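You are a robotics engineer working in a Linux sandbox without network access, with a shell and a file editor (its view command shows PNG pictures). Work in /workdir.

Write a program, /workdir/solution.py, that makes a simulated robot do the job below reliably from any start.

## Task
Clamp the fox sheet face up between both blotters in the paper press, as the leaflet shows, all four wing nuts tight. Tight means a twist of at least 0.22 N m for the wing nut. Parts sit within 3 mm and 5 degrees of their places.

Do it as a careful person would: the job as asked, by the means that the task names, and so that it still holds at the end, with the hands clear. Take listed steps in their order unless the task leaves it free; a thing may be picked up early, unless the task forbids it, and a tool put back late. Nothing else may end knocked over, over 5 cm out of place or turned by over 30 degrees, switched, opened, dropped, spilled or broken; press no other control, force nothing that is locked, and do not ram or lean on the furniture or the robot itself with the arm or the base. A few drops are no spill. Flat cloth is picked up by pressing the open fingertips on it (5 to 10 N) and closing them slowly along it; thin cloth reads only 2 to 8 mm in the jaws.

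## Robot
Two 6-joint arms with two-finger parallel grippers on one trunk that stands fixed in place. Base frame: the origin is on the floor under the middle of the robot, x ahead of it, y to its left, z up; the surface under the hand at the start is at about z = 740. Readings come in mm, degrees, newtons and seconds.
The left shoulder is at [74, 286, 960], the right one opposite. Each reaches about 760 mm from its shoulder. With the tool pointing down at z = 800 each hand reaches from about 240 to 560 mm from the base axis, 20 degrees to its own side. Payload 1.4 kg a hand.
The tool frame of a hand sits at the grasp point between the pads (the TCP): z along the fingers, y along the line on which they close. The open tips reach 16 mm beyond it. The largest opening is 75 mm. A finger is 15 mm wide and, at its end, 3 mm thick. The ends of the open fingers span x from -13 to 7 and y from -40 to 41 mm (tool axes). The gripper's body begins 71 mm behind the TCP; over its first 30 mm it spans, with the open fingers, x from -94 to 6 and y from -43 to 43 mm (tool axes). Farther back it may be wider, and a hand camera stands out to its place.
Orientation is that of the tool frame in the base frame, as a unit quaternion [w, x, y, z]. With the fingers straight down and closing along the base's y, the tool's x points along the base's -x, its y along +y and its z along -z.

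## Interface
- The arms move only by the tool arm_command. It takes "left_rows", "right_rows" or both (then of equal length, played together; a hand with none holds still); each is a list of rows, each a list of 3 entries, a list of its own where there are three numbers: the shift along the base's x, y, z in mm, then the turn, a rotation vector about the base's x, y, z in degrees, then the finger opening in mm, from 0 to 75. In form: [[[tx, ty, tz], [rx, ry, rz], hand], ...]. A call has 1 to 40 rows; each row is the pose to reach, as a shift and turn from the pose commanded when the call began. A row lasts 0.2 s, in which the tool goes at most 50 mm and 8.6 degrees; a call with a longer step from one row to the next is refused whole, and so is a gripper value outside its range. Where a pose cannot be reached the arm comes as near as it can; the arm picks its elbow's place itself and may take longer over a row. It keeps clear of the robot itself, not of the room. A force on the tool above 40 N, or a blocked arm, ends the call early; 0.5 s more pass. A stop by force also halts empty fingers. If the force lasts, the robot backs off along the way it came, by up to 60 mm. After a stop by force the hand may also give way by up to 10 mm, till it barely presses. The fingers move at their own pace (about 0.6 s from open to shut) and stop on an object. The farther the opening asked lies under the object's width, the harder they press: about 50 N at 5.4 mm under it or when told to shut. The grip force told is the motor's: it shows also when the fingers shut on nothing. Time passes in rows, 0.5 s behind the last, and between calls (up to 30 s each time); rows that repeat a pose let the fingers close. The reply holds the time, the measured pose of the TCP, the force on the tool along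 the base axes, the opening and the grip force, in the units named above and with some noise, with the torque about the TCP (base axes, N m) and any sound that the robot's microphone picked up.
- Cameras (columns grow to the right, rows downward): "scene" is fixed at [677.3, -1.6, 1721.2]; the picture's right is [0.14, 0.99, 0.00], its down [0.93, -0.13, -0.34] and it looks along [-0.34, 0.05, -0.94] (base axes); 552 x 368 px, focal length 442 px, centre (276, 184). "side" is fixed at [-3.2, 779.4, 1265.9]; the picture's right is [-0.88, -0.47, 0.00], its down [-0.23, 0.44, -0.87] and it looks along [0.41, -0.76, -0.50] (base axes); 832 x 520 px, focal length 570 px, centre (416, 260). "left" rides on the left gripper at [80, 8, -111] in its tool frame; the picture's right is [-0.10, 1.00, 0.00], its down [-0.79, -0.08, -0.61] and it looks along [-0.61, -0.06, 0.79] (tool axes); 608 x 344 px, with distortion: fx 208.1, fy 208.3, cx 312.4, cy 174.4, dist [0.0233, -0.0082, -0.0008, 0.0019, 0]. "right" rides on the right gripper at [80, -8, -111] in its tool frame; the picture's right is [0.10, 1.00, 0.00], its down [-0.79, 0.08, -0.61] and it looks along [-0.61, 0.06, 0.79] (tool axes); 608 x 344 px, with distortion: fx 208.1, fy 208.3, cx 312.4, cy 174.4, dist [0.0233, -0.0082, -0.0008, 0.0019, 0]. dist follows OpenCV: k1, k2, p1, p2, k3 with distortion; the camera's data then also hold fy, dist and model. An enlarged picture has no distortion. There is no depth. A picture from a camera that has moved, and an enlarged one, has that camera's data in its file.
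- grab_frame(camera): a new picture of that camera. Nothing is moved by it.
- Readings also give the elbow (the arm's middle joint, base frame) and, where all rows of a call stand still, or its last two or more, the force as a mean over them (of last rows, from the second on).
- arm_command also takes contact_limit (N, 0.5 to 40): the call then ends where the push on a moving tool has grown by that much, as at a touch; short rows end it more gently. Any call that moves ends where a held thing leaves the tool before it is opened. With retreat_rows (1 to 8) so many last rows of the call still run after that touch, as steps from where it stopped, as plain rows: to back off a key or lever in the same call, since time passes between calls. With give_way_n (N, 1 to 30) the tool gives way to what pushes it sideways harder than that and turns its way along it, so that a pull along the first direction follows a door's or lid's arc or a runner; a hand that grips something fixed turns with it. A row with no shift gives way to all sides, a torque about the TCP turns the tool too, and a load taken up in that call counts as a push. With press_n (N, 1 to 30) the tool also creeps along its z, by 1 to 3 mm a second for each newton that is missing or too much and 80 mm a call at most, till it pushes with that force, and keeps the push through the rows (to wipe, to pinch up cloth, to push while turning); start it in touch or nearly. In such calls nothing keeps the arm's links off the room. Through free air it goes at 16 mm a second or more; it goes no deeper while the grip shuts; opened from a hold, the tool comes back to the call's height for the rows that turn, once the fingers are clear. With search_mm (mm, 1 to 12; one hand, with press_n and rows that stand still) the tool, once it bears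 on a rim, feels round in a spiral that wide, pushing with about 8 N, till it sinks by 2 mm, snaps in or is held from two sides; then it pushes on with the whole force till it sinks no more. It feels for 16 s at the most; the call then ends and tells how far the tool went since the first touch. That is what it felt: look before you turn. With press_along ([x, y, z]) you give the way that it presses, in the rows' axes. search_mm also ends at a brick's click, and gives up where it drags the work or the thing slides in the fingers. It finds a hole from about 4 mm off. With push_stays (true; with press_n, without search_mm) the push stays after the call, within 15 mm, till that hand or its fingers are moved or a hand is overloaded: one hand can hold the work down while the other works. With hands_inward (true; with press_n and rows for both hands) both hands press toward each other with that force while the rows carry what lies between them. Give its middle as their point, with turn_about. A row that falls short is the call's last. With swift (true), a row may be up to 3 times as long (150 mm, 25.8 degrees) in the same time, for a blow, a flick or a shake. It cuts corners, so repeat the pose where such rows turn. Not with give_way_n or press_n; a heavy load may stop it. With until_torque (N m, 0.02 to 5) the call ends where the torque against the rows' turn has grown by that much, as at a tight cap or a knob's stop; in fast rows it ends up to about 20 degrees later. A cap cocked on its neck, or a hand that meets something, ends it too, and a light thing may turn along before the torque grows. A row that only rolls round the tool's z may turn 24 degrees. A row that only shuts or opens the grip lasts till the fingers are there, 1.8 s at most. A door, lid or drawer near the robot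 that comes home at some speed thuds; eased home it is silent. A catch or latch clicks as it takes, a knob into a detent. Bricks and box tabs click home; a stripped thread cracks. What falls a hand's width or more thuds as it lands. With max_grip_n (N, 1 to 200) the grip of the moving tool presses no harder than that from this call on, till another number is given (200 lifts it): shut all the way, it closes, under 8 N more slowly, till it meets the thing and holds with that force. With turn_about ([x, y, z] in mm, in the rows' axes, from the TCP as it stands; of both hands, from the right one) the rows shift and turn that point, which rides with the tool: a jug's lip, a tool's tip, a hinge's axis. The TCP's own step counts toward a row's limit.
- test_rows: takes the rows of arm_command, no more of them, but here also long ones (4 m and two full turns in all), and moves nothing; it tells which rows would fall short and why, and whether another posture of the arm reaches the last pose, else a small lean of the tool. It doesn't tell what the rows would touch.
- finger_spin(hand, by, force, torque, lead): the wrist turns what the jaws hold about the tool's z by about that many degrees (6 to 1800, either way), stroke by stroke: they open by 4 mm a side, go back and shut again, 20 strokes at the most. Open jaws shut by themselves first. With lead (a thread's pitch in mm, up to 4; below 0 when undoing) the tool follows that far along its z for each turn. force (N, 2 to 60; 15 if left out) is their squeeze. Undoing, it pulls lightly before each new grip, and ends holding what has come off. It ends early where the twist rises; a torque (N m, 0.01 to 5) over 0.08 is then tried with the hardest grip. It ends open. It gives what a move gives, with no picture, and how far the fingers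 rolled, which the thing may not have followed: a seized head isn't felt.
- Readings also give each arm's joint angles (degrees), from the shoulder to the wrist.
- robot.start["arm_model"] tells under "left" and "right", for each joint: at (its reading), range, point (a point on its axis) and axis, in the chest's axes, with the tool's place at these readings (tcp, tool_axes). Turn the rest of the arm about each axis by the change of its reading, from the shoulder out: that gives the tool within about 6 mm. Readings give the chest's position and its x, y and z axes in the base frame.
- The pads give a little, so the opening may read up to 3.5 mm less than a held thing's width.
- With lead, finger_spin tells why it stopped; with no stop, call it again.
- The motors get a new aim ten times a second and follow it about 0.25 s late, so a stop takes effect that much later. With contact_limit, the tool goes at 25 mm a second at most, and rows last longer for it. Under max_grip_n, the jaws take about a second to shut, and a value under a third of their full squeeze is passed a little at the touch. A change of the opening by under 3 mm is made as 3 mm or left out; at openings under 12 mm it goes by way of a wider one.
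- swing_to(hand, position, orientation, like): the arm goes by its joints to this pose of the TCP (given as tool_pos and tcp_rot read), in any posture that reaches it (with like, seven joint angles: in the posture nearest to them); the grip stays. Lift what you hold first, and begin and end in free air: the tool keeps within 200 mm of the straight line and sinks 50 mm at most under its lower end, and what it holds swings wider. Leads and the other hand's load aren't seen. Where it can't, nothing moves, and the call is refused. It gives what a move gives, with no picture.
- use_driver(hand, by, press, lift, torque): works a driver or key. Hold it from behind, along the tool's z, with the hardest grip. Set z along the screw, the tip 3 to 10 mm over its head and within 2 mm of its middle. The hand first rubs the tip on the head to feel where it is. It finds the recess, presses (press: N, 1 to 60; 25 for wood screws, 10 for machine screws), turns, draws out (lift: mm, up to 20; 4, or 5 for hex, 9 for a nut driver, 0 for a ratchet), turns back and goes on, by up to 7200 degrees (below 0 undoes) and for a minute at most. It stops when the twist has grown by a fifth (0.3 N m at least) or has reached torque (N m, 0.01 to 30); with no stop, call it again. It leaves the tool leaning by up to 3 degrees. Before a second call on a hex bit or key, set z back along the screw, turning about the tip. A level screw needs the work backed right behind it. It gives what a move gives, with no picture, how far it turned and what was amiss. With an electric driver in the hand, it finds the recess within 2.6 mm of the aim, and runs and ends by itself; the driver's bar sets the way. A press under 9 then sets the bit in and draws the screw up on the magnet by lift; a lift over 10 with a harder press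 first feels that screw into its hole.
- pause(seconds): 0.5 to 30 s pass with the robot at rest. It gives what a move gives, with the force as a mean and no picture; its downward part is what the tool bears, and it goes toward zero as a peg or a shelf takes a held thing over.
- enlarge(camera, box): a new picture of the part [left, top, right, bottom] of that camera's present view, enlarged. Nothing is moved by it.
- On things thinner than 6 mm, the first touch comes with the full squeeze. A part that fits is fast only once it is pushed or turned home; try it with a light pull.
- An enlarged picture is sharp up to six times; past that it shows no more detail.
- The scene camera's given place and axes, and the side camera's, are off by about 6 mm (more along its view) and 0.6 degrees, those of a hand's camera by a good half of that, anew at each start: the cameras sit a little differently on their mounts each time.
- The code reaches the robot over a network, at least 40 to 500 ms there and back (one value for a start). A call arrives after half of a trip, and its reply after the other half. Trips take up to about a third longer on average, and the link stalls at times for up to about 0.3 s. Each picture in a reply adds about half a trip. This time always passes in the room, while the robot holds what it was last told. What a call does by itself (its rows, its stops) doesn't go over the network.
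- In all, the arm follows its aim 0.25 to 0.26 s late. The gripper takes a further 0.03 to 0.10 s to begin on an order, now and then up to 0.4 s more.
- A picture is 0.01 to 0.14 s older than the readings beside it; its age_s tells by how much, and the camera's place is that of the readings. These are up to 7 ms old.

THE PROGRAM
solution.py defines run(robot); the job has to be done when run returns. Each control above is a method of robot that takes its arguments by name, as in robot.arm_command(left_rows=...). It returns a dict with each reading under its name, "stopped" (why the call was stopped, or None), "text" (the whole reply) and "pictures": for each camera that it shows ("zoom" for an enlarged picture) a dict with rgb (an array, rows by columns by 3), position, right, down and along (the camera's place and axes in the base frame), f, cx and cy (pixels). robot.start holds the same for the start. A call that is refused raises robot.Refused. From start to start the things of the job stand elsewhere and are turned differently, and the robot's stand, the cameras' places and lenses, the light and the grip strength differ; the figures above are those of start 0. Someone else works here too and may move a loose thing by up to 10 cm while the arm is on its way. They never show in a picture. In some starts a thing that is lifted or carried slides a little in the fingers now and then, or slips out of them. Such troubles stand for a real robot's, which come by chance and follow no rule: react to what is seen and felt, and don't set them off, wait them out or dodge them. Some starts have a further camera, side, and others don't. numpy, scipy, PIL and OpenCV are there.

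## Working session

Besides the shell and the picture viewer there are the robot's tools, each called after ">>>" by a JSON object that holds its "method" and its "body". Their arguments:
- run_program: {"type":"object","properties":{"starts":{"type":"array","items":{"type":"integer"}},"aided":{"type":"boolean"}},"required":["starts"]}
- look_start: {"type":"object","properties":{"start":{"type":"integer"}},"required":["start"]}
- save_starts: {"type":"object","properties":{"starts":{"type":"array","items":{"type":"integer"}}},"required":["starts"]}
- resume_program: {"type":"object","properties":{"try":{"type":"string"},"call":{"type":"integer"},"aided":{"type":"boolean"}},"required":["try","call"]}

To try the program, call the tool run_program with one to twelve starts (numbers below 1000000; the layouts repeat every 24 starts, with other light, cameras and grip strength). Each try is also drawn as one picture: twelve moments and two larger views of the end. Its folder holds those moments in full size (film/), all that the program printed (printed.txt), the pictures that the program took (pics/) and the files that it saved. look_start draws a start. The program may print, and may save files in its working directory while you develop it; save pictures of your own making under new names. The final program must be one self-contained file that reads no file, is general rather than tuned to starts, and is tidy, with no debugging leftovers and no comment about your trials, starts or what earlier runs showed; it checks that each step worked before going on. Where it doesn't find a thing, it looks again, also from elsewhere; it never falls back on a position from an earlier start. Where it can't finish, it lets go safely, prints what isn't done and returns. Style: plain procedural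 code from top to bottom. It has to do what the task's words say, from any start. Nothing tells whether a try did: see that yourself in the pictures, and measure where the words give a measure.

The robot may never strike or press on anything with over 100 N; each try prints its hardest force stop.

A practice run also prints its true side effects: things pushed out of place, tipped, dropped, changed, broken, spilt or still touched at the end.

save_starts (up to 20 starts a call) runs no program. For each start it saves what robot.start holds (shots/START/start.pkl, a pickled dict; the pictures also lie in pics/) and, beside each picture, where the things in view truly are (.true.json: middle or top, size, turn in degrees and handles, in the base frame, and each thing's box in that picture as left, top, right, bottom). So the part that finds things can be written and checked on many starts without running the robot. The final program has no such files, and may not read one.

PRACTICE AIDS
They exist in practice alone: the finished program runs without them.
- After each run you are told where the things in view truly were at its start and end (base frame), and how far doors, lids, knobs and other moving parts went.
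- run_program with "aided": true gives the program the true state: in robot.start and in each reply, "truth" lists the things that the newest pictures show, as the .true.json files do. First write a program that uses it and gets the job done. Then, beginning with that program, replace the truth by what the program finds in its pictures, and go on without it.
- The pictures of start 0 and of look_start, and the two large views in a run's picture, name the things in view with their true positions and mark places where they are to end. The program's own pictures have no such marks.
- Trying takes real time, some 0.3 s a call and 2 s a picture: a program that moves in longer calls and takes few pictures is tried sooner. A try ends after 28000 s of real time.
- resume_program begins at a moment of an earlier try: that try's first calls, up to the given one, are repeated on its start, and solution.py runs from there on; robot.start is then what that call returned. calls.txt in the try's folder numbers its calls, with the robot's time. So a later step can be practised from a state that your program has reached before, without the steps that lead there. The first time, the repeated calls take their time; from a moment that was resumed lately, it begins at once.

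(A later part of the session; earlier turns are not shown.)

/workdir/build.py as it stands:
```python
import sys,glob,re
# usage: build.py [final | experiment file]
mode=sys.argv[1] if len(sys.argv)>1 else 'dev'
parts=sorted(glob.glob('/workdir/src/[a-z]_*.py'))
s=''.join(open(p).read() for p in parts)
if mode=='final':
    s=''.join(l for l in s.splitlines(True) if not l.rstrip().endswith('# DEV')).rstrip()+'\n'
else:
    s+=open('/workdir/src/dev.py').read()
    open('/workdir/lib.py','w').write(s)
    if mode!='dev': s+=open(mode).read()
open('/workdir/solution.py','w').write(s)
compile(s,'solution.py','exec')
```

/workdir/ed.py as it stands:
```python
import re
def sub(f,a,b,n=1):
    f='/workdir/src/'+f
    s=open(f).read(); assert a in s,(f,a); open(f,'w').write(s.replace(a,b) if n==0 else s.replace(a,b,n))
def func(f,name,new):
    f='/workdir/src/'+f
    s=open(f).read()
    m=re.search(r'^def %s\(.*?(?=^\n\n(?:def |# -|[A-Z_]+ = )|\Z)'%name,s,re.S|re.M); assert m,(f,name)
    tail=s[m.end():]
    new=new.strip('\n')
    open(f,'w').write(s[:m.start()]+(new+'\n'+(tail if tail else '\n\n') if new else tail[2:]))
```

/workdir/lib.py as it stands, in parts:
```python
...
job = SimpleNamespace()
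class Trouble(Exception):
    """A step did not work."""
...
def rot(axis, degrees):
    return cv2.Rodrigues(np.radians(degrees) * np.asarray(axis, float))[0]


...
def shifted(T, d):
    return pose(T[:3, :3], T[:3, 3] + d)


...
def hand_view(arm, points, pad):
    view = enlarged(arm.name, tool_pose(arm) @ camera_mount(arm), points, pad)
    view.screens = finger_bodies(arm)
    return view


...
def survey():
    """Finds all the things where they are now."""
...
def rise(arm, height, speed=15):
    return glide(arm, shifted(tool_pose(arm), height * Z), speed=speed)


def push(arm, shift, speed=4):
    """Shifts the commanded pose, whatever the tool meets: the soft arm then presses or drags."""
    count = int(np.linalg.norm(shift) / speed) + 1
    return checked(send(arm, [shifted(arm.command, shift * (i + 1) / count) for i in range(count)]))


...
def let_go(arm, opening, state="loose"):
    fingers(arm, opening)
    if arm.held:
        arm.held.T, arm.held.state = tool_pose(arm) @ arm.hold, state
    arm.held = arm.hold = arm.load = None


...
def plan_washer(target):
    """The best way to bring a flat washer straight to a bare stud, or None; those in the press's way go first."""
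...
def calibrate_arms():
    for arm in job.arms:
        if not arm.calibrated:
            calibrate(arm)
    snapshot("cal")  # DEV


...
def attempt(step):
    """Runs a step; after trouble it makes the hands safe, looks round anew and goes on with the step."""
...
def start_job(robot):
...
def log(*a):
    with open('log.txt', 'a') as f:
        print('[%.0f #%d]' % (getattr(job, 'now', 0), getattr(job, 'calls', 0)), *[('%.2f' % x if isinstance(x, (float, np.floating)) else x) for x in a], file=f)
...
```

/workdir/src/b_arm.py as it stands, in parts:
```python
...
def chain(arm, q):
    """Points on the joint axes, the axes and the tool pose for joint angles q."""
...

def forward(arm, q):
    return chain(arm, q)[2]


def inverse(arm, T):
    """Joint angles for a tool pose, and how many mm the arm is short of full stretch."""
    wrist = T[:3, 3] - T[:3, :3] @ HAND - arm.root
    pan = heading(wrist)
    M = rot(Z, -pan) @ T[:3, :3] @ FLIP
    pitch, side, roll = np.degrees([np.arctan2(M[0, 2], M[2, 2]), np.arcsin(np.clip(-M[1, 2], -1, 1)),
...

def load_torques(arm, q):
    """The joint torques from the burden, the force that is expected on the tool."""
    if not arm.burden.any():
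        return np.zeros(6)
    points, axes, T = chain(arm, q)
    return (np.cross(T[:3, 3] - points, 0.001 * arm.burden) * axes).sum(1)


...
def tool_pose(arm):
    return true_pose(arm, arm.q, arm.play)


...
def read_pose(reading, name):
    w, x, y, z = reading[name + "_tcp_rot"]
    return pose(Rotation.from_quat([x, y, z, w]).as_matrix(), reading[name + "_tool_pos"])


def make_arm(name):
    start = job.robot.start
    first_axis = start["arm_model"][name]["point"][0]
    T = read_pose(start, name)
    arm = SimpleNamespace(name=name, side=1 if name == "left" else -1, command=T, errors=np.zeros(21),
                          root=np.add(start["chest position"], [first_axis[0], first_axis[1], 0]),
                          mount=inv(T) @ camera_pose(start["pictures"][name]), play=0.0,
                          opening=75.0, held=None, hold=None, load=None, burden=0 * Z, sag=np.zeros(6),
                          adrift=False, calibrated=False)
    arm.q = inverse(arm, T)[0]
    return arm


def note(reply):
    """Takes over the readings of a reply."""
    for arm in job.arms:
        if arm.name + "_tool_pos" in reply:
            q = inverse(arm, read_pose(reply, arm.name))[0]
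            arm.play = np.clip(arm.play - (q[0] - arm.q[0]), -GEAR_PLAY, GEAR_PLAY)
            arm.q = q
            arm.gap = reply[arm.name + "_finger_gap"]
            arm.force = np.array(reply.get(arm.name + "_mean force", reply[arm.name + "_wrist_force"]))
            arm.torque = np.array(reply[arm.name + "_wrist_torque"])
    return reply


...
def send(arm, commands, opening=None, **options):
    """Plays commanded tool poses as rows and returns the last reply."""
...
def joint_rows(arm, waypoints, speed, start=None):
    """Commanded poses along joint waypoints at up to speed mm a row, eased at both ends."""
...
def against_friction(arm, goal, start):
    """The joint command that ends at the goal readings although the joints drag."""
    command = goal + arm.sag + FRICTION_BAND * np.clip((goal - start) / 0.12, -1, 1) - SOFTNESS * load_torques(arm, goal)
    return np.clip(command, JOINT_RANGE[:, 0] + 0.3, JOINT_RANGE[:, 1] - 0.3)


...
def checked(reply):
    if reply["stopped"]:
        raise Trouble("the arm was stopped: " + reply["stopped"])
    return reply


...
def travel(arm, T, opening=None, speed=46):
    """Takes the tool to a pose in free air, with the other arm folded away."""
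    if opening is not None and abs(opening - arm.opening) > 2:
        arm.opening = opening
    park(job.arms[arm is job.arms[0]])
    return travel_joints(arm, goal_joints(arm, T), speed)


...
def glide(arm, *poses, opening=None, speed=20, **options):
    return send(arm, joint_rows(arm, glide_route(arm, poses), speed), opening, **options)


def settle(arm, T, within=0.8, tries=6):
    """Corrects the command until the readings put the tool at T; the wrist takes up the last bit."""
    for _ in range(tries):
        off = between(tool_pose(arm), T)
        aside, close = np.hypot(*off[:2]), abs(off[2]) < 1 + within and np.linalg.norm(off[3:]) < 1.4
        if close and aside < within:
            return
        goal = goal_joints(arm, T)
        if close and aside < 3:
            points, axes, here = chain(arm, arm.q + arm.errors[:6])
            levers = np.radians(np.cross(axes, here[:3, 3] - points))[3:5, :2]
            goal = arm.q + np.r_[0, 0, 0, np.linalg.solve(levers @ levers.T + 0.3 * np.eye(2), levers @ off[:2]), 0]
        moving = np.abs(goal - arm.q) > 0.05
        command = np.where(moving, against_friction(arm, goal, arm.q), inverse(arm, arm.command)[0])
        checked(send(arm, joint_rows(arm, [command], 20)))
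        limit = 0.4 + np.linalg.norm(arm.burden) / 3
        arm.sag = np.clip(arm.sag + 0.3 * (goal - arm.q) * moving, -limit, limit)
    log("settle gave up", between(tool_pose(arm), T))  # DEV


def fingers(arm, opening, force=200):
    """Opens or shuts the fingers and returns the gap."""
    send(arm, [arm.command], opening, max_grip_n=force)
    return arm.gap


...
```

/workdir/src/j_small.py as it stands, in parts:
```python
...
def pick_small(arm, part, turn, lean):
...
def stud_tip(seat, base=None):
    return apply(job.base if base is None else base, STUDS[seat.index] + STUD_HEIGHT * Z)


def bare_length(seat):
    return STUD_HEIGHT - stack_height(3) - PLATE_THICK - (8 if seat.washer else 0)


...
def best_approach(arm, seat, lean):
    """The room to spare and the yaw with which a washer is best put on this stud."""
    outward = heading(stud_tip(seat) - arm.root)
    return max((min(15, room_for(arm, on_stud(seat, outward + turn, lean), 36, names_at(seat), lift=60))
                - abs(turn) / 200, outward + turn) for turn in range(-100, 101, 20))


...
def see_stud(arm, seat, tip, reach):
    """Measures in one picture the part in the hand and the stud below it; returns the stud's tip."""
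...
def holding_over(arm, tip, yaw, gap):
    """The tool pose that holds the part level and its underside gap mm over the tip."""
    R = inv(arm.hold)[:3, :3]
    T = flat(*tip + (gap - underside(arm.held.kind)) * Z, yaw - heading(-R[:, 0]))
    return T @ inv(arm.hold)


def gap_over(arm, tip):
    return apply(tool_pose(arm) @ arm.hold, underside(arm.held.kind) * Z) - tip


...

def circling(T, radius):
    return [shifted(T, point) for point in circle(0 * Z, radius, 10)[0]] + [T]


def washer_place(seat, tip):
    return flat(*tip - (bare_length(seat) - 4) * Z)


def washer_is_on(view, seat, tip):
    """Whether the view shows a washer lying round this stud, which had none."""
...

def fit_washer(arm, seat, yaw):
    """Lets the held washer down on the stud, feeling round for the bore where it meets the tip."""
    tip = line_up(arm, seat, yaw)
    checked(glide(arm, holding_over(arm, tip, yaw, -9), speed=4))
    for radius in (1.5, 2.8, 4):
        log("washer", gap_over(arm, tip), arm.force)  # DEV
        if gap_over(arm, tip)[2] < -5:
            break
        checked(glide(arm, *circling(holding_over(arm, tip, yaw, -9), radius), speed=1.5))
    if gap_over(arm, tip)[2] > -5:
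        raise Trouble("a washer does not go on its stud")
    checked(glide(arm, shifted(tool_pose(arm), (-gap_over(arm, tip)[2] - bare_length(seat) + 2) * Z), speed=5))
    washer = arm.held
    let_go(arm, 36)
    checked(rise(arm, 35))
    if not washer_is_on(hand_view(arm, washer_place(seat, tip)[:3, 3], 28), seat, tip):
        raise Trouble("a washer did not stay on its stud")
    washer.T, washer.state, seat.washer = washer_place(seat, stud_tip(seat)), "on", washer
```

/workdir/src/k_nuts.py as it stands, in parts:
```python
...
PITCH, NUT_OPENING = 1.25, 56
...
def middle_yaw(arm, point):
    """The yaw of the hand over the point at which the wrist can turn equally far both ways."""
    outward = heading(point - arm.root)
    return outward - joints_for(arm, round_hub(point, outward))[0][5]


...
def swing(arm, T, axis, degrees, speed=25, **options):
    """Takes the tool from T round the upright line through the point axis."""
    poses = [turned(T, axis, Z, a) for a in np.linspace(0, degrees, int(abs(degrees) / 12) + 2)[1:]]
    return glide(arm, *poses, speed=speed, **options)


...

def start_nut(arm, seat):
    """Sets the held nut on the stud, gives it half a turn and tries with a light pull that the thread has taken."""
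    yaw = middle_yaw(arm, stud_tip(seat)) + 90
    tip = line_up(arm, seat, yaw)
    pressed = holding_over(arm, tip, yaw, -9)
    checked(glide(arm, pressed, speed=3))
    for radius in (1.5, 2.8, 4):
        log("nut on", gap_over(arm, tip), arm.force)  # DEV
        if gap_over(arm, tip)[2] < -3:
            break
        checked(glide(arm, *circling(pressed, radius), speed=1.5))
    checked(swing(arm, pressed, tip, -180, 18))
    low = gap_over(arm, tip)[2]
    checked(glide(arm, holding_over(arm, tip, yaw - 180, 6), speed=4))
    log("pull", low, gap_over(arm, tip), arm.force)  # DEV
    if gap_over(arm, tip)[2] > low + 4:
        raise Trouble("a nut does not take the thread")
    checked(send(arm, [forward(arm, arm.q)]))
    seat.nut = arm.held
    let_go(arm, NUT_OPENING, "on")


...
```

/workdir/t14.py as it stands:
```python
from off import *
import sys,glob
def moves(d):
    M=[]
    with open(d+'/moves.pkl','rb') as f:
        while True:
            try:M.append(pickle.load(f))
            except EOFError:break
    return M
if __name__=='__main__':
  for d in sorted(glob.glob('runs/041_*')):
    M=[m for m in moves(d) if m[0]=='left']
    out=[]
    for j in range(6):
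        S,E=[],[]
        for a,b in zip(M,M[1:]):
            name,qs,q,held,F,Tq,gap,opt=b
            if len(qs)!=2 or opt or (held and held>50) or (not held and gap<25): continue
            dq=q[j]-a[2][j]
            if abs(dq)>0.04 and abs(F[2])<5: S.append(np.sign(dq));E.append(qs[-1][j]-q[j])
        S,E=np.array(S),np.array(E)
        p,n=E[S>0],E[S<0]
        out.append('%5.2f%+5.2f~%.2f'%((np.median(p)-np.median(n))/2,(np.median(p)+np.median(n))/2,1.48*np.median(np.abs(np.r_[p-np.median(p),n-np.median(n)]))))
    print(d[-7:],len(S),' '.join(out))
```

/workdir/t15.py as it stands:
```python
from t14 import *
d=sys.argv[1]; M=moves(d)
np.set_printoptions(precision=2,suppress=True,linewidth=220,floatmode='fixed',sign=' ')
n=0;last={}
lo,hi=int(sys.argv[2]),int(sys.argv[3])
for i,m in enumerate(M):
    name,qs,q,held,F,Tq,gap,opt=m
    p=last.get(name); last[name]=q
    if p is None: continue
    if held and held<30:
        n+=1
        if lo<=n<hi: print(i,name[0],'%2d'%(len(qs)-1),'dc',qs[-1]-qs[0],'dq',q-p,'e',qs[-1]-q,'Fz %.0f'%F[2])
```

```bash
cd /workdir && cat > e1.py <<'E'
from ed import *
sub('b_arm.py','''def forward(arm, q):
    return chain(arm, q)[2]
''','''def forward(arm, q):
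    return chain(arm, q)[2]


def levers(arm, q, point=0 * Z):
    """For each joint, how far a degree moves the point that lies at this offset from the TCP."""
    points, axes, T = chain(arm, q)
    return np.radians(np.cross(axes, T[:3, 3] + point - points))
''')
func('b_arm.py','load_torques','''
def load_torques(arm, q):
    """The joint torques from the burden, the force that is expected on the tool."""
    return np.degrees(levers(arm, q)) @ arm.burden / 1000 if arm.burden.any() else np.zeros(6)
''')
sub('b_arm.py','''def make_arm(name):''','''def read_joints(arm, reading):
    """The joint angles, from their own readings and the finer one of the tool's position."""
    signs = [-arm.side, 1, 1, 1, arm.side, arm.side]
    q = (np.delete(reading[arm.name + "_joint angles"], 2) - [0, 0, 90, 90, 90, 0]) * signs
    L = levers(arm, q)
    return q + L @ np.linalg.solve(L.T @ L + 4 * np.eye(3), reading[arm.name + "_tool_pos"] - forward(arm, q)[:3, 3])


def make_arm(name):''')
sub('b_arm.py','''    arm.q = inverse(arm, T)[0]
''','''    arm.q = read_joints(arm, start)
''')
sub('b_arm.py','q = inverse(arm, read_pose(reply, arm.name))[0]','q = read_joints(arm, reply)')
sub('b_arm.py','''            points, axes, here = chain(arm, arm.q + arm.errors[:6])
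            levers = np.radians(np.cross(axes, here[:3, 3] - points))[3:5, :2]
            goal = arm.q + np.r_[0, 0, 0, np.linalg.solve(levers @ levers.T + 0.3 * np.eye(2), levers @ off[:2]), 0]
''','''            goal = arm.q + wrist_step(arm, off[:2])
''')
sub('b_arm.py','''def settle(arm''','''def wrist_step(arm, shift):
    """The change of the wrist's joints that shifts the tool so in the level."""
    L = levers(arm, arm.q + arm.errors[:6], 10 * tool_pose(arm)[:3, 2])[3:5, :2]
    return np.r_[0, 0, 0, np.linalg.solve(L @ L.T + 0.3 * np.eye(2), L @ shift), 0]


def settle(arm''')
sub('b_arm.py','''def fingers(arm''','''def trim(arm, miss, within):
    """Takes up with the wrist alone the level miss that the function tells.

    A joint that sticks cannot make a small step, so it is swung back first and always ends from the same side.
    """
    wrist = np.array([0, 0, 0, 1, 1, 0])
    command = np.where(wrist, against_friction(arm, arm.q, arm.q - 1), inverse(arm, arm.command)[0])
    for gain in (1, 0.9, 0.7, 0.6, 0.5):
        log("trim", miss())  # DEV
        if np.hypot(*miss()) < within:
            return
        command = command - gain * wrist_step(arm, miss())
        checked(send(arm, [forward(arm, command - back * wrist) for back in (1.4, 1.4, 0.6, 0, 0)]))


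def dip(arm, depth, speed=3):
    """Lowers the tool by the shoulder alone, which keeps it on a known arc however the joints stick."""
    goal = arm.q - np.eye(6)[1] * depth / levers(arm, arm.q + arm.errors[:6])[1, 2]
    command = np.where(goal != arm.q, against_friction(arm, goal, arm.q), inverse(arm, arm.command)[0])
    return checked(send(arm, joint_rows(arm, [command], speed)))


def dip_way(arm):
    """How the tool moves for each mm that it dips."""
    way = levers(arm, arm.q + arm.errors[:6])[1]
    return -way / way[2]


def fingers(arm''')
func('j_small.py','line_up','''
def landing(arm, tip):
    """How far from the tip the held part comes down when the arm dips."""
    gap = gap_over(arm, tip)
    return (gap + (gap[2] + 0.5) * dip_way(arm))[:2]


def line_up(arm, seat, tip, yaw, aside):
    """Aims the held part, from just above, at the stud, guided by the hand's camera; returns the stud's tip."""
    hover = shifted(holding_over(arm, tip, yaw, 0), -7 * dip_way(arm))
    checked(glide(arm, hover, speed=10))
    for _ in range(4):
        if not 4 < gap_over(arm, tip)[2] < 10 or np.hypot(*landing(arm, tip)) > 4:
            settle(arm, shifted(holding_over(arm, tip, yaw, 0), -7 * dip_way(arm)), 3, 3)
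        trim(arm, lambda: landing(arm, tip) - aside, 0.45)
        tip = see_stud(arm, seat, tip, 3)
        log("lined", landing(arm, tip), gap_over(arm, tip)[2])  # DEV
        if np.hypot(*landing(arm, tip) - aside) < 0.7:
            break
    return tip


def touch_downs(arm, seat, yaw):
    """Lets the held part down on the stud, again and again with a slightly other aim; yields the stud's tip."""
    travel(arm, holding_over(arm, stud_tip(seat), yaw, 28))
    tip = see_stud(arm, seat, stud_tip(seat), 18)
    for ahead, across in ((0, 0), (0, 0), (1.3, 0), (-1.3, 0), (0, 1.3), (0, -1.3)):
        tip = line_up(arm, seat, tip, yaw, (rot(Z, yaw) @ [ahead, across, 0])[:2])
        dip(arm, gap_over(arm, tip)[2] + 8)
        log("touch", gap_over(arm, tip), arm.force)  # DEV
        yield tip
        checked(rise(arm, 10 - gap_over(arm, tip)[2], 5))
    raise Trouble("a washer or a nut does not go on its stud")
''')
func('j_small.py','circling','')
func('j_small.py','fit_washer','''
def fit_washer(arm, seat, yaw):
    for tip in touch_downs(arm, seat, yaw):
        if gap_over(arm, tip)[2] > -4:
            push(arm, -4 * Z)
        if gap_over(arm, tip)[2] < -4:
            break
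    checked(glide(arm, holding_over(arm, tip, yaw, 2 - bare_length(seat)), speed=5))
    washer = arm.held
    let_go(arm, 36)
    checked(rise(arm, 35))
    if not washer_is_on(hand_view(arm, washer_place(seat, tip)[:3, 3], 28), seat, tip):
        raise Trouble("a washer did not stay on its stud")
    washer.T, washer.state, seat.washer = washer_place(seat, stud_tip(seat)), "on", washer
''')
func('k_nuts.py','start_nut','''
def start_nut(arm, seat):
    """Sets the held nut on the stud, gives it half a turn and tries with a light pull that the thread has taken."""
    yaw = middle_yaw(arm, stud_tip(seat)) + 90
    for tip in touch_downs(arm, seat, yaw):
        checked(swing(arm, holding_over(arm, tip, yaw, -9), tip, -180, 18))
        checked(glide(arm, holding_over(arm, tip, yaw - 180, 7), speed=4))
        log("pull", gap_over(arm, tip), arm.force)  # DEV
        if gap_over(arm, tip)[2] < 2.5 and arm.force[2] < -2.5:
            break
        checked(glide(arm, holding_over(arm, tip, yaw - 180, 12), speed=4))
        checked(swing(arm, holding_over(arm, tip, yaw - 180, 12), tip, 180))
    checked(send(arm, [forward(arm, arm.q)]))
    seat.nut = arm.held
    let_go(arm, NUT_OPENING, "on")
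''')
E
python3 e1.py && cat > exp11.py <<'E'
def run(robot):
    global stack_height
    start_job(robot)
    stack_height = lambda n: 0
    survey(); calibrate_arms(); attempt(lay_plate)
    done=set()
    for rnd in range(2):
        opt=plan_washer(job.base)
        if not opt: break
        arm, part, turn, lean, seat, yaw = opt
        pick_small(arm, part, turn, lean)
        for rep in range(2):
          for s in job.seats:
            room,y=best_approach(arm,s,lean)
            if room>0 and not s.washer:
                n=0
                try:
                  for tip in touch_downs(arm,s,y):
                    n+=1
                    if gap_over(arm, tip)[2] > -4: push(arm, -4 * Z); log('pushed',gap_over(arm, tip))
                    if gap_over(arm, tip)[2] < -4: break
                except Trouble as t: log('TROUBLE',t)
                log('PECKS',s.index,room,n)
                rise(arm,35,5)
        fit_washer(arm,seat,yaw)
        break
E
python3 build.py exp11.py
```

```text
(no output)
```

>>> {"method": "run_program", "body": {"starts": [5,21,18,0], "aided": true}}

```text
start 5: the program ran to its end; ended at 237 s after 176 calls; force stops 0; side effects: none; picture: runs/043_start5/film.png
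truly, at the start (base frame, mm): press base middle [560.0, 167.0, 776.0], turned -91.0 degrees; blotter middle [583.0, -58.0, 815.0], turned 90.0 degrees; fox sheet middle [583.0, -11.0, 805.0], turned -90.0 degrees; blotter middle [583.0, -108.0, 815.0], turned 90.0 degrees; press plate middle [584.0, 480.0, 767.0], turned -96.0 degrees; spacer washer middle [385.0, 338.0, 752.0], turned 45.0 degrees; spacer washer middle [393.0, 550.0, 752.0], turned -98.0 degrees; spacer washer middle [392.0, 230.0, 752.0], turned 52.0 degrees; spacer washer middle [422.0, 598.0, 750.0], turned 114.0 degrees; wing nut middle [426.0, 40.0, 758.0], turned 160.0 degrees; wing nut middle [426.0, -22.0, 758.0], turned 175.0 degrees; wing nut middle [426.0, -84.0, 758.0], turned -170.0 degrees; wing nut middle [426.0, -146.0, 758.0], turned -155.0 degrees; folded shirt middle [503.0, -544.0, 771.0], turned -89.0 degrees; folded shirt middle [513.0, -540.0, 750.0], turned -91.0 degrees; press drawing board middle [538.0, 200.0, 744.0], turned -90.0 degrees
truly, at the end (base frame, mm): press base middle [560.0, 167.0, 776.0], turned -91.0 degrees; blotter middle [583.0, -58.0, 815.0], turned 90.0 degrees; fox sheet middle [583.0, -11.0, 805.0], turned -90.0 degrees; blotter middle [583.0, -108.0, 815.0], turned 90.0 degrees; press plate middle [561.0, 167.0, 789.0], turned -91.0 degrees; spacer washer middle [385.0, 338.0, 752.0], turned 45.0 degrees; spacer washer middle [460.0, 94.0, 786.0], turned -166.0 degrees; spacer washer middle [392.0, 230.0, 752.0], turned 52.0 degrees; spacer washer middle [422.0, 599.0, 750.0], turned 115.0 degrees; wing nut middle [426.0, 40.0, 758.0], turned 160.0 degrees; wing nut middle [426.0, -22.0, 758.0], turned 175.0 degrees; wing nut middle [426.0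, -84.0, 758.0], turned -170.0 degrees; wing nut middle [426.0, -146.0, 758.0], turned -155.0 degrees; press drawing board middle [538.0, 200.0, 744.0], turned -90.0 degrees; sheet holder middle [583.0, -60.0, 762.0], turned -90.0 degrees; leaflet middle [849.0, 261.0, 873.0], turned -94.0 degrees

start 21: the program ran to its end; ended at 495 s after 323 calls; force stops 0; side effects: none; picture: runs/043_start21/film.png
truly, at the start (base frame, mm): press base middle [558.0, 50.0, 776.0], turned -90.0 degrees; blotter middle [583.0, -208.0, 815.0], turned 90.0 degrees; fox sheet middle [583.0, -161.0, 805.0], turned -90.0 degrees; blotter middle [583.0, -258.0, 815.0], turned 90.0 degrees; press plate middle [540.0, 258.0, 767.0], turned 92.0 degrees; spacer washer middle [469.0, 449.0, 750.0], turned -118.0 degrees; spacer washer middle [396.0, 437.0, 752.0], turned 159.0 degrees; spacer washer middle [397.0, 74.0, 752.0], turned 99.0 degrees; spacer washer middle [530.0, 449.0, 750.0], turned -57.0 degrees; wing nut middle [426.0, -110.0, 758.0], turned 160.0 degrees; wing nut middle [425.0, -189.0, 756.0], turned 91.0 degrees; wing nut middle [426.0, -234.0, 758.0], turned -170.0 degrees; wing nut middle [426.0, -296.0, 758.0], turned -155.0 degrees; press drawing board middle [538.0, 50.0, 744.0], turned -90.0 degrees; sheet holder middle [583.0, -210.0, 762.0], turned -90.0 degrees
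truly, at the end (base frame, mm): press base middle [558.0, 50.0, 776.0], turned -90.0 degrees; blotter middle [583.0, -208.0, 815.0], turned 90.0 degrees; fox sheet middle [583.0, -162.0, 805.0], turned -90.0 degrees; blotter middle [583.0, -258.0, 815.0], turned 90.0 degrees; press plate middle [558.0, 50.0, 789.0], turned 90.0 degrees; spacer washer middle [469.0, 450.0, 749.0], turned -118.0 degrees; spacer washer middle [460.0, 125.0, 786.0], turned 88.0 degrees; spacer washer middle [397.0, 74.0, 752.0], turned 99.0 degrees; spacer washer middle [530.0, 449.0, 750.0], turned -61.0 degrees; wing nut middle [426.0, -110.0, 758.0], turned 160.0 degrees; wing nut middle [425.0, -191.0, 756.0], turned 91.0 degrees; wing nut middle [426.0, -234.0, 758.0], turned -170.0 degrees; wing nut middle [426.0, -296.0, 758.0], turned -155.0 degrees; press drawing board middle [538.0, 50.0, 744.0], turned -90.0 degrees; leaflet middle [817.0, 122.0, 873.0], turned -88.0 degrees; sheet holder middle [583.0, -210.0, 762.0], turned -90.0 degrees

start 18: the program ran to its end; ended at 310 s after 226 calls; force stops 0; side effects: none; picture: runs/043_start18/film.png
truly, at the start (base frame, mm): press base middle [508.0, 150.0, 776.0], turned -90.0 degrees; blotter middle [533.0, -108.0, 815.0], turned 90.0 degrees; fox sheet middle [533.0, -61.0, 805.0], turned -90.0 degrees; blotter middle [533.0, -158.0, 815.0], turned 90.0 degrees; press plate middle [523.0, 405.0, 767.0], turned -90.0 degrees; spacer washer middle [342.0, 367.0, 752.0], turned -121.0 degrees; spacer washer middle [503.0, 537.0, 752.0], turned 112.0 degrees; spacer washer middle [324.0, 220.0, 750.0], turned -84.0 degrees; spacer washer middle [393.0, 529.0, 752.0], turned -25.0 degrees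; wing nut middle [378.0, 5.0, 756.0], turned 72.0 degrees; wing nut middle [376.0, -72.0, 758.0], turned 175.0 degrees; wing nut middle [376.0, -134.0, 758.0], turned -170.0 degrees; wing nut middle [376.0, -196.0, 758.0], turned -155.0 degrees; folded shirt middle [453.0, -595.0, 771.0], turned -89.0 degrees; folded shirt middle [463.0, -590.0, 750.0], turned -91.0 degrees; sheet holder middle [533.0, -110.0, 762.0], turned -90.0 degrees
truly, at the end (base frame, mm): press base middle [508.0, 150.0, 776.0], turned -90.0 degrees; blotter middle [533.0, -108.0, 815.0], turned 90.0 degrees; fox sheet middle [533.0, -61.0, 805.0], turned -90.0 degrees; blotter middle [533.0, -158.0, 815.0], turned 90.0 degrees; press plate middle [507.0, 149.0, 789.0], turned -90.0 degrees; spacer washer middle [342.0, 367.0, 752.0], turned -121.0 degrees; spacer washer middle [411.0, 75.0, 786.0], turned 33.0 degrees; spacer washer middle [324.0, 220.0, 750.0], turned -84.0 degrees; spacer washer middle [393.0, 529.0, 752.0], turned -25.0 degrees; wing nut middle [377.0, 3.0, 756.0], turned 72.0 degrees; wing nut middle [376.0, -72.0, 758.0], turned 175.0 degrees; wing nut middle [376.0, -134.0, 758.0], turned -170.0 degrees; wing nut middle [376.0, -196.0, 758.0], turned -155.0 degrees; press drawing board middle [488.0, 150.0, 744.0], turned -90.0 degrees; sheet holder middle [533.0, -110.0, 762.0], turned -90.0 degrees; leaflet middle [788.0, 101.0, 873.0], turned -89.0 degrees

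start 0: the program ran to its end; ended at 284 s after 183 calls; force stops 0; side effects: none; picture: runs/043_start0/film.png
truly, at the start (base frame, mm): press base middle [503.0, 34.0, 776.0], turned -87.0 degrees; blotter middle [483.0, -158.0, 815.0], turned 90.0 degrees; fox sheet middle [483.0, -111.0, 805.0], turned -90.0 degrees; blotter middle [483.0, -208.0, 815.0], turned 90.0 degrees; press plate middle [469.0, 273.0, 767.0], turned -3.0 degrees; spacer washer middle [349.0, 74.0, 752.0], turned 48.0 degrees; spacer washer middle [344.0, 22.0, 752.0], turned -143.0 degrees; spacer washer middle [281.0, 168.0, 752.0], turned 123.0 degrees; spacer washer middle [295.0, 432.0, 752.0], turned 133.0 degrees; wing nut middle [342.0, -73.0, 756.0], turned 87.0 degrees; wing nut middle [326.0, -122.0, 758.0], turned 175.0 degrees; wing nut middle [326.0, -184.0, 758.0], turned -170.0 degrees; wing nut middle [326.0, -246.0, 758.0], turned -155.0 degrees; press drawing board middle [438.0, 100.0, 744.0], turned -90.0 degrees; sheet holder middle [483.0, -160.0, 762.0], turned -90.0 degrees
truly, at the end (base frame, mm): press base middle [503.0, 34.0, 776.0], turned -87.0 degrees; blotter middle [483.0, -158.0, 815.0], turned 90.0 degrees; fox sheet middle [483.0, -111.0, 805.0], turned -90.0 degrees; blotter middle [483.0, -208.0, 815.0], turned 90.0 degrees; press plate middle [503.0, 34.0, 789.0], turned -87.0 degrees; spacer washer middle [349.0, 74.0, 752.0], turned 48.0 degrees; spacer washer middle [344.0, 22.0, 752.0], turned -143.0 degrees; spacer washer middle [281.0, 168.0, 752.0], turned 123.0 degrees; spacer washer middle [409.0, -46.0, 786.0], turned 106.0 degrees; wing nut middle [342.0, -75.0, 756.0], turned 87.0 degrees; wing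 nut middle [326.0, -122.0, 758.0], turned 175.0 degrees; wing nut middle [326.0, -184.0, 758.0], turned -170.0 degrees; wing nut middle [326.0, -246.0, 758.0], turned -155.0 degrees; sheet holder middle [483.0, -160.0, 762.0], turned -90.0 degrees; press drawing board middle [438.0, 100.0, 744.0], turned -90.0 degrees; leaflet middle [749.0, 77.0, 873.0], turned -93.0 degrees
```

```bash
cd /workdir && for d in runs/043_start*; do echo == $d; grep -a "lined\|\] touch\|pushed\|PECKS\|TROUBLE\|trim" $d/log.txt | sed -e 's/^\[[0-9]* #[0-9]*\] //' -e 's/  */ /g' -e 's/\.\([0-9]\)[0-9]/.\1/g' -e 's/trim //' -e 's/\[ /[/g' -e 's/ \]/]/g' | awk '{printf "%s ", $0} /^PECKS/{print ""} END{print ""}' | cut -c1-520; done
```

```text
== runs/043_start0
TROUBLE lay_plate Trouble('the plate is not where it was seen') [-1.3 -0.4] [-1.5 0.7] [-0.1 0.2] lined [-0.4 1.2] 2.4 [0.2 0.0] lined [1.0 0.1] 6.5 [1.0 0.1] [-0.2 -0.9] [1.2 0.2] [-0.1 0.2] lined [-0.3 -0.0] 4.2 touch [-0.6 0.5 -4.5] [-0.1 -0.1 -0.1] PECKS 2 14.8 1 
[-0.9 0.2] [-2.7 1.8] [-1.3 0.2] [0.2 1.0] [0.6 -0.8] lined [1.2 -1.2] 3.2 [1.2 -1.2] [0.2 0.0] lined [0.3 -0.1] 2.9 touch [-0.5 0.4 -6.5] [0.8 0.6 0.] PECKS 1 15.0 1 
[-0.5 1.0] [-0.2 -0.1] lined [0.3 0.4] 4.4 touch [-0.5 1.6 0.5] [-1.6 0.4 2.6] pushed [-0.4 1.5 0.3] [0.3 0.8] [-0.8 -0.2] [-1.3 0.3] [-1.3 0.7] [-0.3 0.2] lined [-1.3 0.3] 5.1 [-1.3 0.3] [-0.2 -0.7] [0.1 -0.2] lined [0.4 -0.5] 4.8 touch [-1.1 0.8 -6.6] [-0.9 0.6 -0.1] PECKS 2 14.8 2 
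[-0.8 0.7] [-0.1 0.0] lined [0.3 -1.0] 4.8 [0.3 -1.0] [-0.0 -0.6] [0.6 -0.1] [-0.8 0.6] [-0.7 0.9] lined [0.0 -0.4] 3.5 touch [-0.4 0.3 -6.8] [0.4 0.2 0.9] PECKS 1 15.0 1 
[-0.1 0.1] lined [-0.2 0.4] 6.6 touch [-0.9 0.3 -5.5] [-1.1 2. 0.7] 
== runs/043_start18
[-1.9 0.4] [3.8 -2.5] [0.7 0.8] [1.8 -1.0] [0.7 0.1] lined [2.5 -0.6] 8.4 [2.5 -0.6] [0.7 -0.6] [0.6 0.1] [0.5 -0.7] [-1.2 0.4] lined [0.9 -0.2] 8.1 [0.9 -0.2] [-0.8 0.0] [1.4 -0.9] [-0.7 0.3] [-0.6 0.6] lined [1.4 -0.2] 8.0 [1.4 -0.2] [1.6 -0.2] [-1.1 0.7] [0.2 -1.2] [0.9 -0.6] lined [0.3 -0.5] 8.0 touch [-1.4 0.9 0.1] [-1.2 0.1 2.7] pushed [-1.4 0.9 0.0] [-0.1 0.2] lined [-0.7 0.3] 10.5 [-0.7 0.3] [-1.7 -0.6] [0.0 -0.8] [-0.1 -0.3] lined [0.0 -0.7] 10.1 [0.0 -0.7] [-0.2 -0.2] lined [-0.4 0.0] 9.6 touch [-0.4 0.6 
[-1.3 0.8] [-1.0 -0.3] [0.8 0.2] [0.0 -0.6] [-0.5 0.2] lined [-1.4 -1.7] 6.2 [-1.4 -1.7] [0.8 -0.6] [0.0 0.0] lined [-0.0 0.4] 4.4 touch [-0.4 0.8 0.0] [-2. -0.1 3.7] pushed [-0.4 0.8 -0.1] [0.2 -0.0] lined [0.3 0.8] 9.9 [0.3 0.8] [-0.9 1.3] [-0.2 0.1] lined [-0.0 -0.2] 6.3 touch [-1.6 0.4 -0.1] [-2.3 -0.2 4.9] pushed [-1.5 0.4 -0.2] [-0.7 -0.0] [-1.2 -1.0] [-0.9 -0.3] [0.7 -0.0] [0.1 0.4] lined [1.0 -0.5] 5.6 touch [-0.0 -0.3 -5.2] [0.2 -0.2 0.7] PECKS 1 15.0 3 
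[-0.6 1.0] [-0.9 1.4] [2.1 -0.8] [-1.4 -0.1] [-0.8 0.2] lined [-0. 1.1] 5.1 [-0. 1.1] [1.0 -1.0] [-0.8 0.4] [0.5 -0.0] [-0.1 -0.3] lined [-0.2 -0.1] 4.9 touch [-0.9 0.4 0.0] [-0.9 0.3 3.6] pushed [-1.0 0.3 -0.1] [0.9 -0.8] [-1.1 -1.4] [-2.7 0.6] [0.9 -0.6] [-1.4 0.1] lined [-0.9 -0.8] 4.5 [-0.9 -0.8] [1.4 -0.9] [-0.8 0.0] [-1.3 -0.3] [0.1 -0.2] lined [0.1 -0.2] 4.3 touch [-0.0 0.5 -5.8] [-1.9 -0.9 0.] PECKS 2 15.0 2 
[-1.5 1.0] [0.7 -1.5] [-0.7 -0.4] [0.2 -0.9] [0.1 0.0] lined [-0.0 -1.2] 5.4 [-0.0 -1.2] [0.3 -0.7] [-1.6 0.3] [-0.0 0.3] lined [-0.2 0.3] 4.9 touch [0.2 -0.0 -4.1] [-0.9 -1.5 0.6] PECKS 1 15.0 1 
[0.9 -0.4] [0.1 -0.1] lined [0.9 0.4] 6.6 [0.9 0.4] [-0.5 -0.5] [-0.3 0.0] lined [-0.4 0.1] 6.1 touch [0.0 0.3 -0.5] [-0.6 1.1 1.6] 
== runs/043_start21
[-1.2 0.4] [-0.4 -0.8] [-0.3 -0.4] [1.8 -2.3] [-0.4 0.7] lined [0.4 1.8] 2.5 [-1.9 1.8] [-1.3 1.4] [-0.1 -1.1] [1.6 -0.6] [0.4 -0.8] lined [1.6 -0.2] 3.2 [1.6 -0.2] [-0.6 0.7] [-0.1 -0.] lined [-0.3 0.5] 1.1 touch [-0.7 1.1 -6.6] [0.5 -0.2 0.8] PECKS 2 0.5 1 
[-1.3 0.8] [-1.1 1.0] [-0.1 -1.0] [0.0 -0.5] [0.3 -0.2] lined [0.9 -0.5] 2.8 [-1.7 1.1] [1.1 -1.2] [-0.6 0.6] [0.1 0.2] lined [-0.1 0.1] 7.3 touch [-1.1 0.2 -0.8] [-1.6 0. 3.8] pushed [-1.0 0.1 -1.0] [0.1 -1.1] [-2.3 1.7] [-2.2 1.4] [0.4 -0.9] [-2.0 1.7] lined [0.1 0.7] 5.8 [0.1 0.7] [2.0 -0.5] [-1.0 0.3] [-0.1 -0.0] lined [-0.1 0.0] 6.0 touch [-1.9 0.6 -1.3] [-2. -0.1 2.9] pushed [-1.8 0.6 -1.5] [-0.2 1.2] [-2.7 0.0] [-1.4 -0.2] [-0.9 0.3] [1.3 -0.7] lined [0.5 -0.1] 5.8 touch [-1.6 1.1 -1.4] [-0.9 1.7 1.9] pushed
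[-0.7 0.5] [-1.7 1.3] [-0.1 0.3] lined [-0.4 0.6] -2.8 [-1.1 0.9] [2.5 -2.5] [-1.7 0.8] [-0.1 -0.1] lined [0.4 -0.1] 4.7 touch [-0.6 0.7 -8.0] [0.6 -1.2 0.7] PECKS 2 0.5 1 
[-0.1 0.5] [-1.6 0.5] [-0.8 0.7] [-0.2 -0.5] [-0.4 0.9] lined [1.6 -1.1] 5.2 [1.6 -1.1] [-0.5 0.5] [2.0 -1.0] [-1.1 0.1] [-0.2 -0.4] lined [-1.8 0.5] 3.6 [-1.8 0.5] [0.6 -0.5] [0.2 -0.3] [-2.0 1.0] [1.8 -0.4] lined [1.1 0.5] 3.3 [1.1 0.5] [-0.7 0.4] [-0.8 0.4] [1.4 -0.6] [0.9 -0.7] lined [-1.1 -0.2] 3.1 touch [-1.1 0.9 -1.2] [-1. -0.8 3.5] pushed [-1.0 0.8 -1.5] [0.1 0.8] [-1.2 -1.0] [-2.7 1.5] [-0.0 -0.6] [0.2 -1.2] lined [-0.6 0.0] 6.6 touch [-2.2 1.1 -1.5] [-0.6 1.4 2.7] pushed [-2.1 1.0 -1.8] [-1.5 -0.1] [-0.7 
[-1.1 -0.4] [-1.2 0.7] [-0.5 0.1] [-0.2 0.5] [0.8 -0.3] lined [0.1 0.3] 4.1 touch [-1.0 1.6 -0.7] [-1.4 0.6 3.3] [-0.4 0.5] [0.0 -0.1] lined [-0.0 -0.0] 5.0 touch [-1.7 0.6 -1.1] [-1.4 -0.4 2.8] [-1.6 0.5] [-2.1 1.1] [-0.4 0.3] [-0.2 -0.0] lined [1.1 -0.5] 4.9 touch [0.3 -0.0 -4.4] [0.5 -1.7 0.3] 
== runs/043_start5
[-0.6 0.8] [-0.6 0.5] [-2.4 1.1] [1.7 -0.5] [0.5 -0.8] lined [-0.7 0.2] 2.2 [-0.3 1.1] [0.8 -1.3] [0.1 -0.4] [-0.1 0.1] lined [-0.3 0.4] 7.9 touch [-1.9 0.8 -5.9] [-0.8 -0.4 -0.1] PECKS 2 15.0 1 
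[-0.7 1.0] [-0.8 0.1] [-1.1 -0.1] [-1.7 -0.4] [-1.6 -0.0] lined [0.9 -1.0] 3.5 [0.9 -1.0] [0.7 -0.1] [-0.8 0.3] [-1.8 0.6] [-0.0 0.0] lined [0.1 0.0] 3.1 touch [-0.9 -0.1 -5.4] [0.2 -0.5 0.] PECKS 1 15.0 1 
[-0.7 -0.8] [-0.0 0.5] [-1.2 0.6] [0.5 -0.4] [-0.2 -0.0] lined [0. 0.5] 4.1 touch [-0.1 1.6 0.4] [-0.1 -0.4 1.9] pushed [-0.7 1.4 -10.7] PECKS 2 15.0 1 
[-0.5 -0.6] [0.3 0.4] [0.1 0.3] lined [0.0 -0.5] 4.0 touch [-1.6 0.3 -0.3] [-0.7 0.4 4.6] pushed [-1.5 0.3 -0.5] [0.3 -0.9] [-2.4 1.4] [-0.6 0.2] [0.4 -0.0] [-2.0 0.5] lined [-1.5 0.5] 5.5 [-1.5 0.5] [0.3 0.2] [0.5 0.8] [-0.1 -0.6] [1.0 -0.3] lined [-1.6 0.3] 5.5 [-1.6 0.3] [1.1 0.9] [-1.5 -0.8] [1.3 -0.2] [0.0 -0.2] lined [0.2 -0.2] 5.9 touch [-0.2 0.7 -4.3] [-0.9 0.2 -0.5] PECKS 1 15.0 2 
[-1.5 -0.0] [-2.0 1.1] [-1.5 0.6] [0.3 0.2] lined [0.2 0.7] 3.4 [0.2 0.7] [-0.1 0.6] [-0.0 -1.1] [-0.8 0.7] [0.3 0.7] lined [0.2 -0.3] 2.6 touch [-1.3 0.9 -5.2] [0.4 -0.2 -0.3] 
```

```bash
cd /workdir && python3 t15.py runs/043_start18 4 48 | cut -c1-175
```

```text
47 l  4 dc [ 0.45  2.54 -0.17 -3.25  0.23 -0.35] dq [ 0.56  2.91 -0.05 -2.40  0.02 -0.31] e [ 0.22  1.11 -1.45  0.34  0.22 -0.51] Fz -1
48 l  5 dc [ 0.00 -0.00  0.00 -0.45  0.27 -0.00] dq [ 0.03  0.40 -0.59 -0.85  0.01 -0.20] e [ 0.19  0.70 -0.86  0.75  0.48 -0.31] Fz 0
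49 l  5 dc [-0.00  0.00  0.00  0.92  0.06  0.00] dq [ 0.04  0.11 -0.32  1.33  0.28 -0.19] e [ 0.15  0.60 -0.54  0.34  0.26 -0.11] Fz -1
50 l  5 dc [ 0.00  0.00  0.00  0.02 -0.25 -0.00] dq [ 0.05  0.21 -0.36 -0.07 -0.48 -0.10] e [ 0.11  0.39 -0.18  0.43  0.49 -0.01] Fz 0
51 l  5 dc [-0.00  0.00  0.00  0.28 -0.01  0.00] dq [ 0.02  0.02 -0.02  0.37  0.11 -0.00] e [ 0.08  0.37 -0.16  0.34  0.38 -0.01] Fz 0
52 l  5 dc [ 0.00 -0.00  0.00  0.06 -0.08 -0.00] dq [ 0.01 -0.00  0.03 -0.07 -0.20 -0.00] e [ 0.08  0.37 -0.19  0.47  0.49 -0.01] Fz 1
53 l  5 dc [ 0.00  0.00  0.00  0.41 -0.43  0.00] dq [ 0.00  0.10 -0.22  0.58 -0.30 -0.00] e [ 0.08  0.27  0.03  0.30  0.37 -0.01] Fz 0
54 l  5 dc [ 0.00 -0.00  0.00  0.19  0.06 -0.00] dq [-0.10  0.01  0.01  0.10  0.20  0.00] e [ 0.18  0.26  0.03  0.39  0.23 -0.01] Fz 0
55 l  5 dc [ 0.00  0.00  0.00  0.07 -0.10 -0.00] dq [-0.04 -0.01  0.01 -0.08 -0.22  0.10] e [ 0.22  0.26  0.02  0.55  0.34 -0.11] Fz 0
56 l  5 dc [ 0.00  0.00  0.00  0.10  0.06  0.00] dq [ 0.07  0.02  0.09  0.37 -0.01 -0.10] e [ 0.15  0.24 -0.07  0.28  0.42 -0.01] Fz -0
57 l  5 dc [ 0.00  0.00  0.00 -0.15  0.05 -0.00] dq [ 0.04 -0.01  0.01 -0.58  0.12 -0.00] e [ 0.10  0.25 -0.09  0.71  0.35 -0.01] Fz -0
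58 l  5 dc [-0.00  0.00  0.00 -0.18 -0.13 -0.00] dq [ 0.01  0.01 -0.01  0.38 -0.20 -0.00] e [ 0.10  0.24 -0.07  0.15  0.42 -0.01] Fz -0
59 l  5 dc [ 0.00 -0.00  0.00 -0.15  0.11  0.00] dq [-0.02 -0.00  0.03 -0.57  0.09  0.00] e [ 0.11  0.25 -0.10  0.57  0.43 -0.01] Fz -0
60 l  5 dc [ 0.00  0.00  0.00  0.27  0.02 -0.00] dq [-0.01  0.01 -0.02  0.57 -0.00  0.00] e [ 0.12  0.23 -0.08  0.27  0.46 -0.01] Fz -0
61 l  5 dc [-0.00 -0.00  0.00 -0.10  0.02  0.00] dq [-0.02 -0.01  0.00  0.01  0.09  0.00] e [ 0.14  0.25 -0.08  0.15  0.38 -0.01] Fz -0
62 l  5 dc [ 0.00 -0.00  0.00 -0.09 -0.03  0.00] dq [ 0.07  0.01  0.02 -0.49  0.03 -0.01] e [ 0.07  0.23 -0.10  0.55  0.32 -0.01] Fz -0
63 l  5 dc [-0.00  0.00  0.00  0.06 -0.20 -0.00] dq [ 0.06  0.01 -0.02 -0.02 -0.11  0.00] e [ 0.01  0.23 -0.08  0.63  0.24 -0.01] Fz 0
64 l  5 dc [ 0.00  0.00  0.00  0.30 -0.18  0.00] dq [-0.10  0.03 -0.03  0.65 -0.20 -0.00] e [ 0.11  0.19 -0.05  0.28  0.25 -0.01] Fz 0
65 l  5 dc [ 0.00  0.00  0.00 -0.20 -0.01 -0.00] dq [ 0.08 -0.02  0.00 -0.49 -0.31  0.00] e [ 0.03  0.21 -0.05  0.56  0.55 -0.01] Fz 0
66 l  5 dc [ 0.00 -0.00  0.00  0.12  0.18 -0.00] dq [-0.02  0.04 -0.10  0.04  0.29  0.00] e [ 0.05  0.17  0.04  0.64  0.45 -0.01] Fz 0
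67 l  5 dc [ 0.00  0.00  0.00  0.13  0.01  0.00] dq [-0.04  0.02  0.02  0.11  0.03 -0.01] e [ 0.09  0.16  0.03  0.67  0.43 -0.01] Fz 0
68 l  7 dc [ 0.00  2.41  0.00 -0.00 -0.00 -0.00] dq [ 0.00  1.33 -0.30  0.78  0.10 -0.00] e [ 0.08  1.23  0.32 -0.12  0.33 -0.01] Fz 3
69 l  2 dc [ 0.00  0.37  0.34 -0.71  0.00  0.00] dq [ 0.02  0.01 -0.00 -0.01  0.01 -0.00] e [ 0.07  1.59  0.67 -0.82  0.32 -0.00] Fz 5
70 l  8 dc [ 0.02 -3.51 -2.13  2.98 -0.36  0.07] dq [ 0.02 -0.92 -0.72  1.69 -0.03  0.01] e [ 0.07 -1.00 -0.75  0.47 -0.01  0.06] Fz -1
71 l  1 dc [-0.92 -0.96  3.24 -4.18  1.61  0.88] dq [-0.68 -1.49  2.23 -3.47  1.21  0.60] e [-0.17 -0.46  0.26 -0.23  0.39  0.34] Fz 1
72 l  5 dc [-0.00 -0.00  0.00  0.37 -0.06  0.00] dq [-0.19 -0.05  0.21 -0.17  0.01 -0.00] e [ 0.02 -0.42  0.05  0.30  0.33  0.34] Fz -0
73 l  5 dc [ 0.00  0.00  0.00 -0.21  0.42 -0.00] dq [ 0.02 -0.01  0.02 -0.37  0.31  0.20] e [-0.01 -0.41  0.03  0.46  0.44  0.15] Fz 0
74 l  5 dc [-0.00  0.00  0.00  0.07  0.14  0.00] dq [-0.02 -0.05  0.03  0.06  0.09  0.00] e [ 0.01 -0.36 -0.01  0.47  0.49  0.15] Fz -0
75 l  5 dc [ 0.00  0.00  0.00 -0.06  0.00  0.00] dq [-0.05  0.02  0.10 -0.01  0.22  0.10] e [ 0.06 -0.39 -0.11  0.43  0.27  0.05] Fz 0
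76 l  9 dc [ 0.00  3.17 -0.00 -0.00  0.00 -0.00] dq [ 0.03  1.40  0.02 -0.04  0.17  0.01] e [ 0.03  1.38 -0.13  0.47  0.10  0.04] Fz 2
77 l  2 dc [ 0.00  0.37  0.34 -0.71  0.00  0.00] dq [-0.08  0.93  0.11 -0.76  0.01 -0.00] e [ 0.11  0.82  0.11  0.51  0.09  0.05] Fz 0
78 l 12 dc [-0.03 -4.71 -4.33  6.32 -0.13  0.02] dq [ 0.11 -2.93 -3.72  6.54  0.00 -0.10] e [-0.02 -0.96 -0.50  0.29 -0.04  0.17] Fz -1
79 l  5 dc [ 21.13 -12.92  21.58  -9.14  -0.95  -0.10] dq [ 20.70 -13.48  20.84  -8.52  -0.50   0.30] e [ 0.41 -0.41  0.24 -0.33 -0.49 -0.23] Fz 0
80 l  4 dc [-0.73  3.97  1.46 -3.99  0.43  0.14] dq [-0.20  2.70  1.57 -4.08 -0.00 -0.10] e [-0.12  0.87  0.13 -0.23 -0.06  0.01] Fz 1
81 l  5 dc [ 0.00 -0.00 -0.00  0.21  0.20  0.00] dq [-0.11  0.06  0.20 -0.37 -0.31  0.00] e [-0.01  0.81 -0.07  0.36  0.44  0.01] Fz 1
82 l  5 dc [ 0.00  0.00 -0.00 -0.18  0.15 -0.00] dq [ 0.01  0.04  0.09 -0.47  0.30 -0.00] e [-0.01  0.77 -0.16  0.65  0.29  0.01] Fz 1
83 l  5 dc [ 0.00 -0.00  0.00  0.11 -0.10 -0.00] dq [ 0.06 -0.01  0.19 -0.10 -0.32  0.01] e [-0.07  0.78 -0.35  0.86  0.51  0.01] Fz 0
84 l  5 dc [-0.00  0.00 -0.00  0.02  0.11  0.00] dq [ 0.08  0.11 -0.02  0.18  0.19 -0.10] e [-0.15  0.67 -0.33  0.71  0.43  0.11] Fz 0
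85 l  5 dc [-0.00  0.00  0.00 -0.06 -0.02  0.00] dq [-0.08 -0.00  0.01  0.11  0.01 -0.00] e [-0.08  0.68 -0.34  0.54  0.41  0.11] Fz 0
86 l  5 dc [-0.00 -0.00 -0.00 -0.45  0.52  0.00] dq [-0.09  0.02  0.03 -0.49  0.51 -0.00] e [ 0.01  0.66 -0.37  0.57  0.42  0.11] Fz -0
87 l  5 dc [-0.00  0.00  0.00  0.19  0.13  0.00] dq [-0.06  0.38 -0.16  0.36  0.32  0.09] e [ 0.07  0.28 -0.21  0.41  0.23  0.01] Fz -0
88 l  6 dc [ 0.00  2.08  0.00 -0.00  0.00 -0.00] dq [ 0.04  0.85 -0.16  0.30  0.07 -0.09] e [ 0.03  1.50 -0.04  0.10  0.16  0.11] Fz 4
89 l  2 dc [ 0.00  0.46  0.32 -0.79  0.00  0.00] dq [-0.04  0.04 -0.03  0.01  0.03  0.09] e [ 0.07  1.93  0.31 -0.69  0.13  0.02] Fz 4
90 l  8 dc [ 0.02 -4.09 -1.74  3.05 -0.18  0.05] dq [ 0.00 -1.37 -0.86  1.92  0.00  0.00] e [ 0.08 -0.79 -0.58  0.44 -0.04  0.07] Fz -0
```

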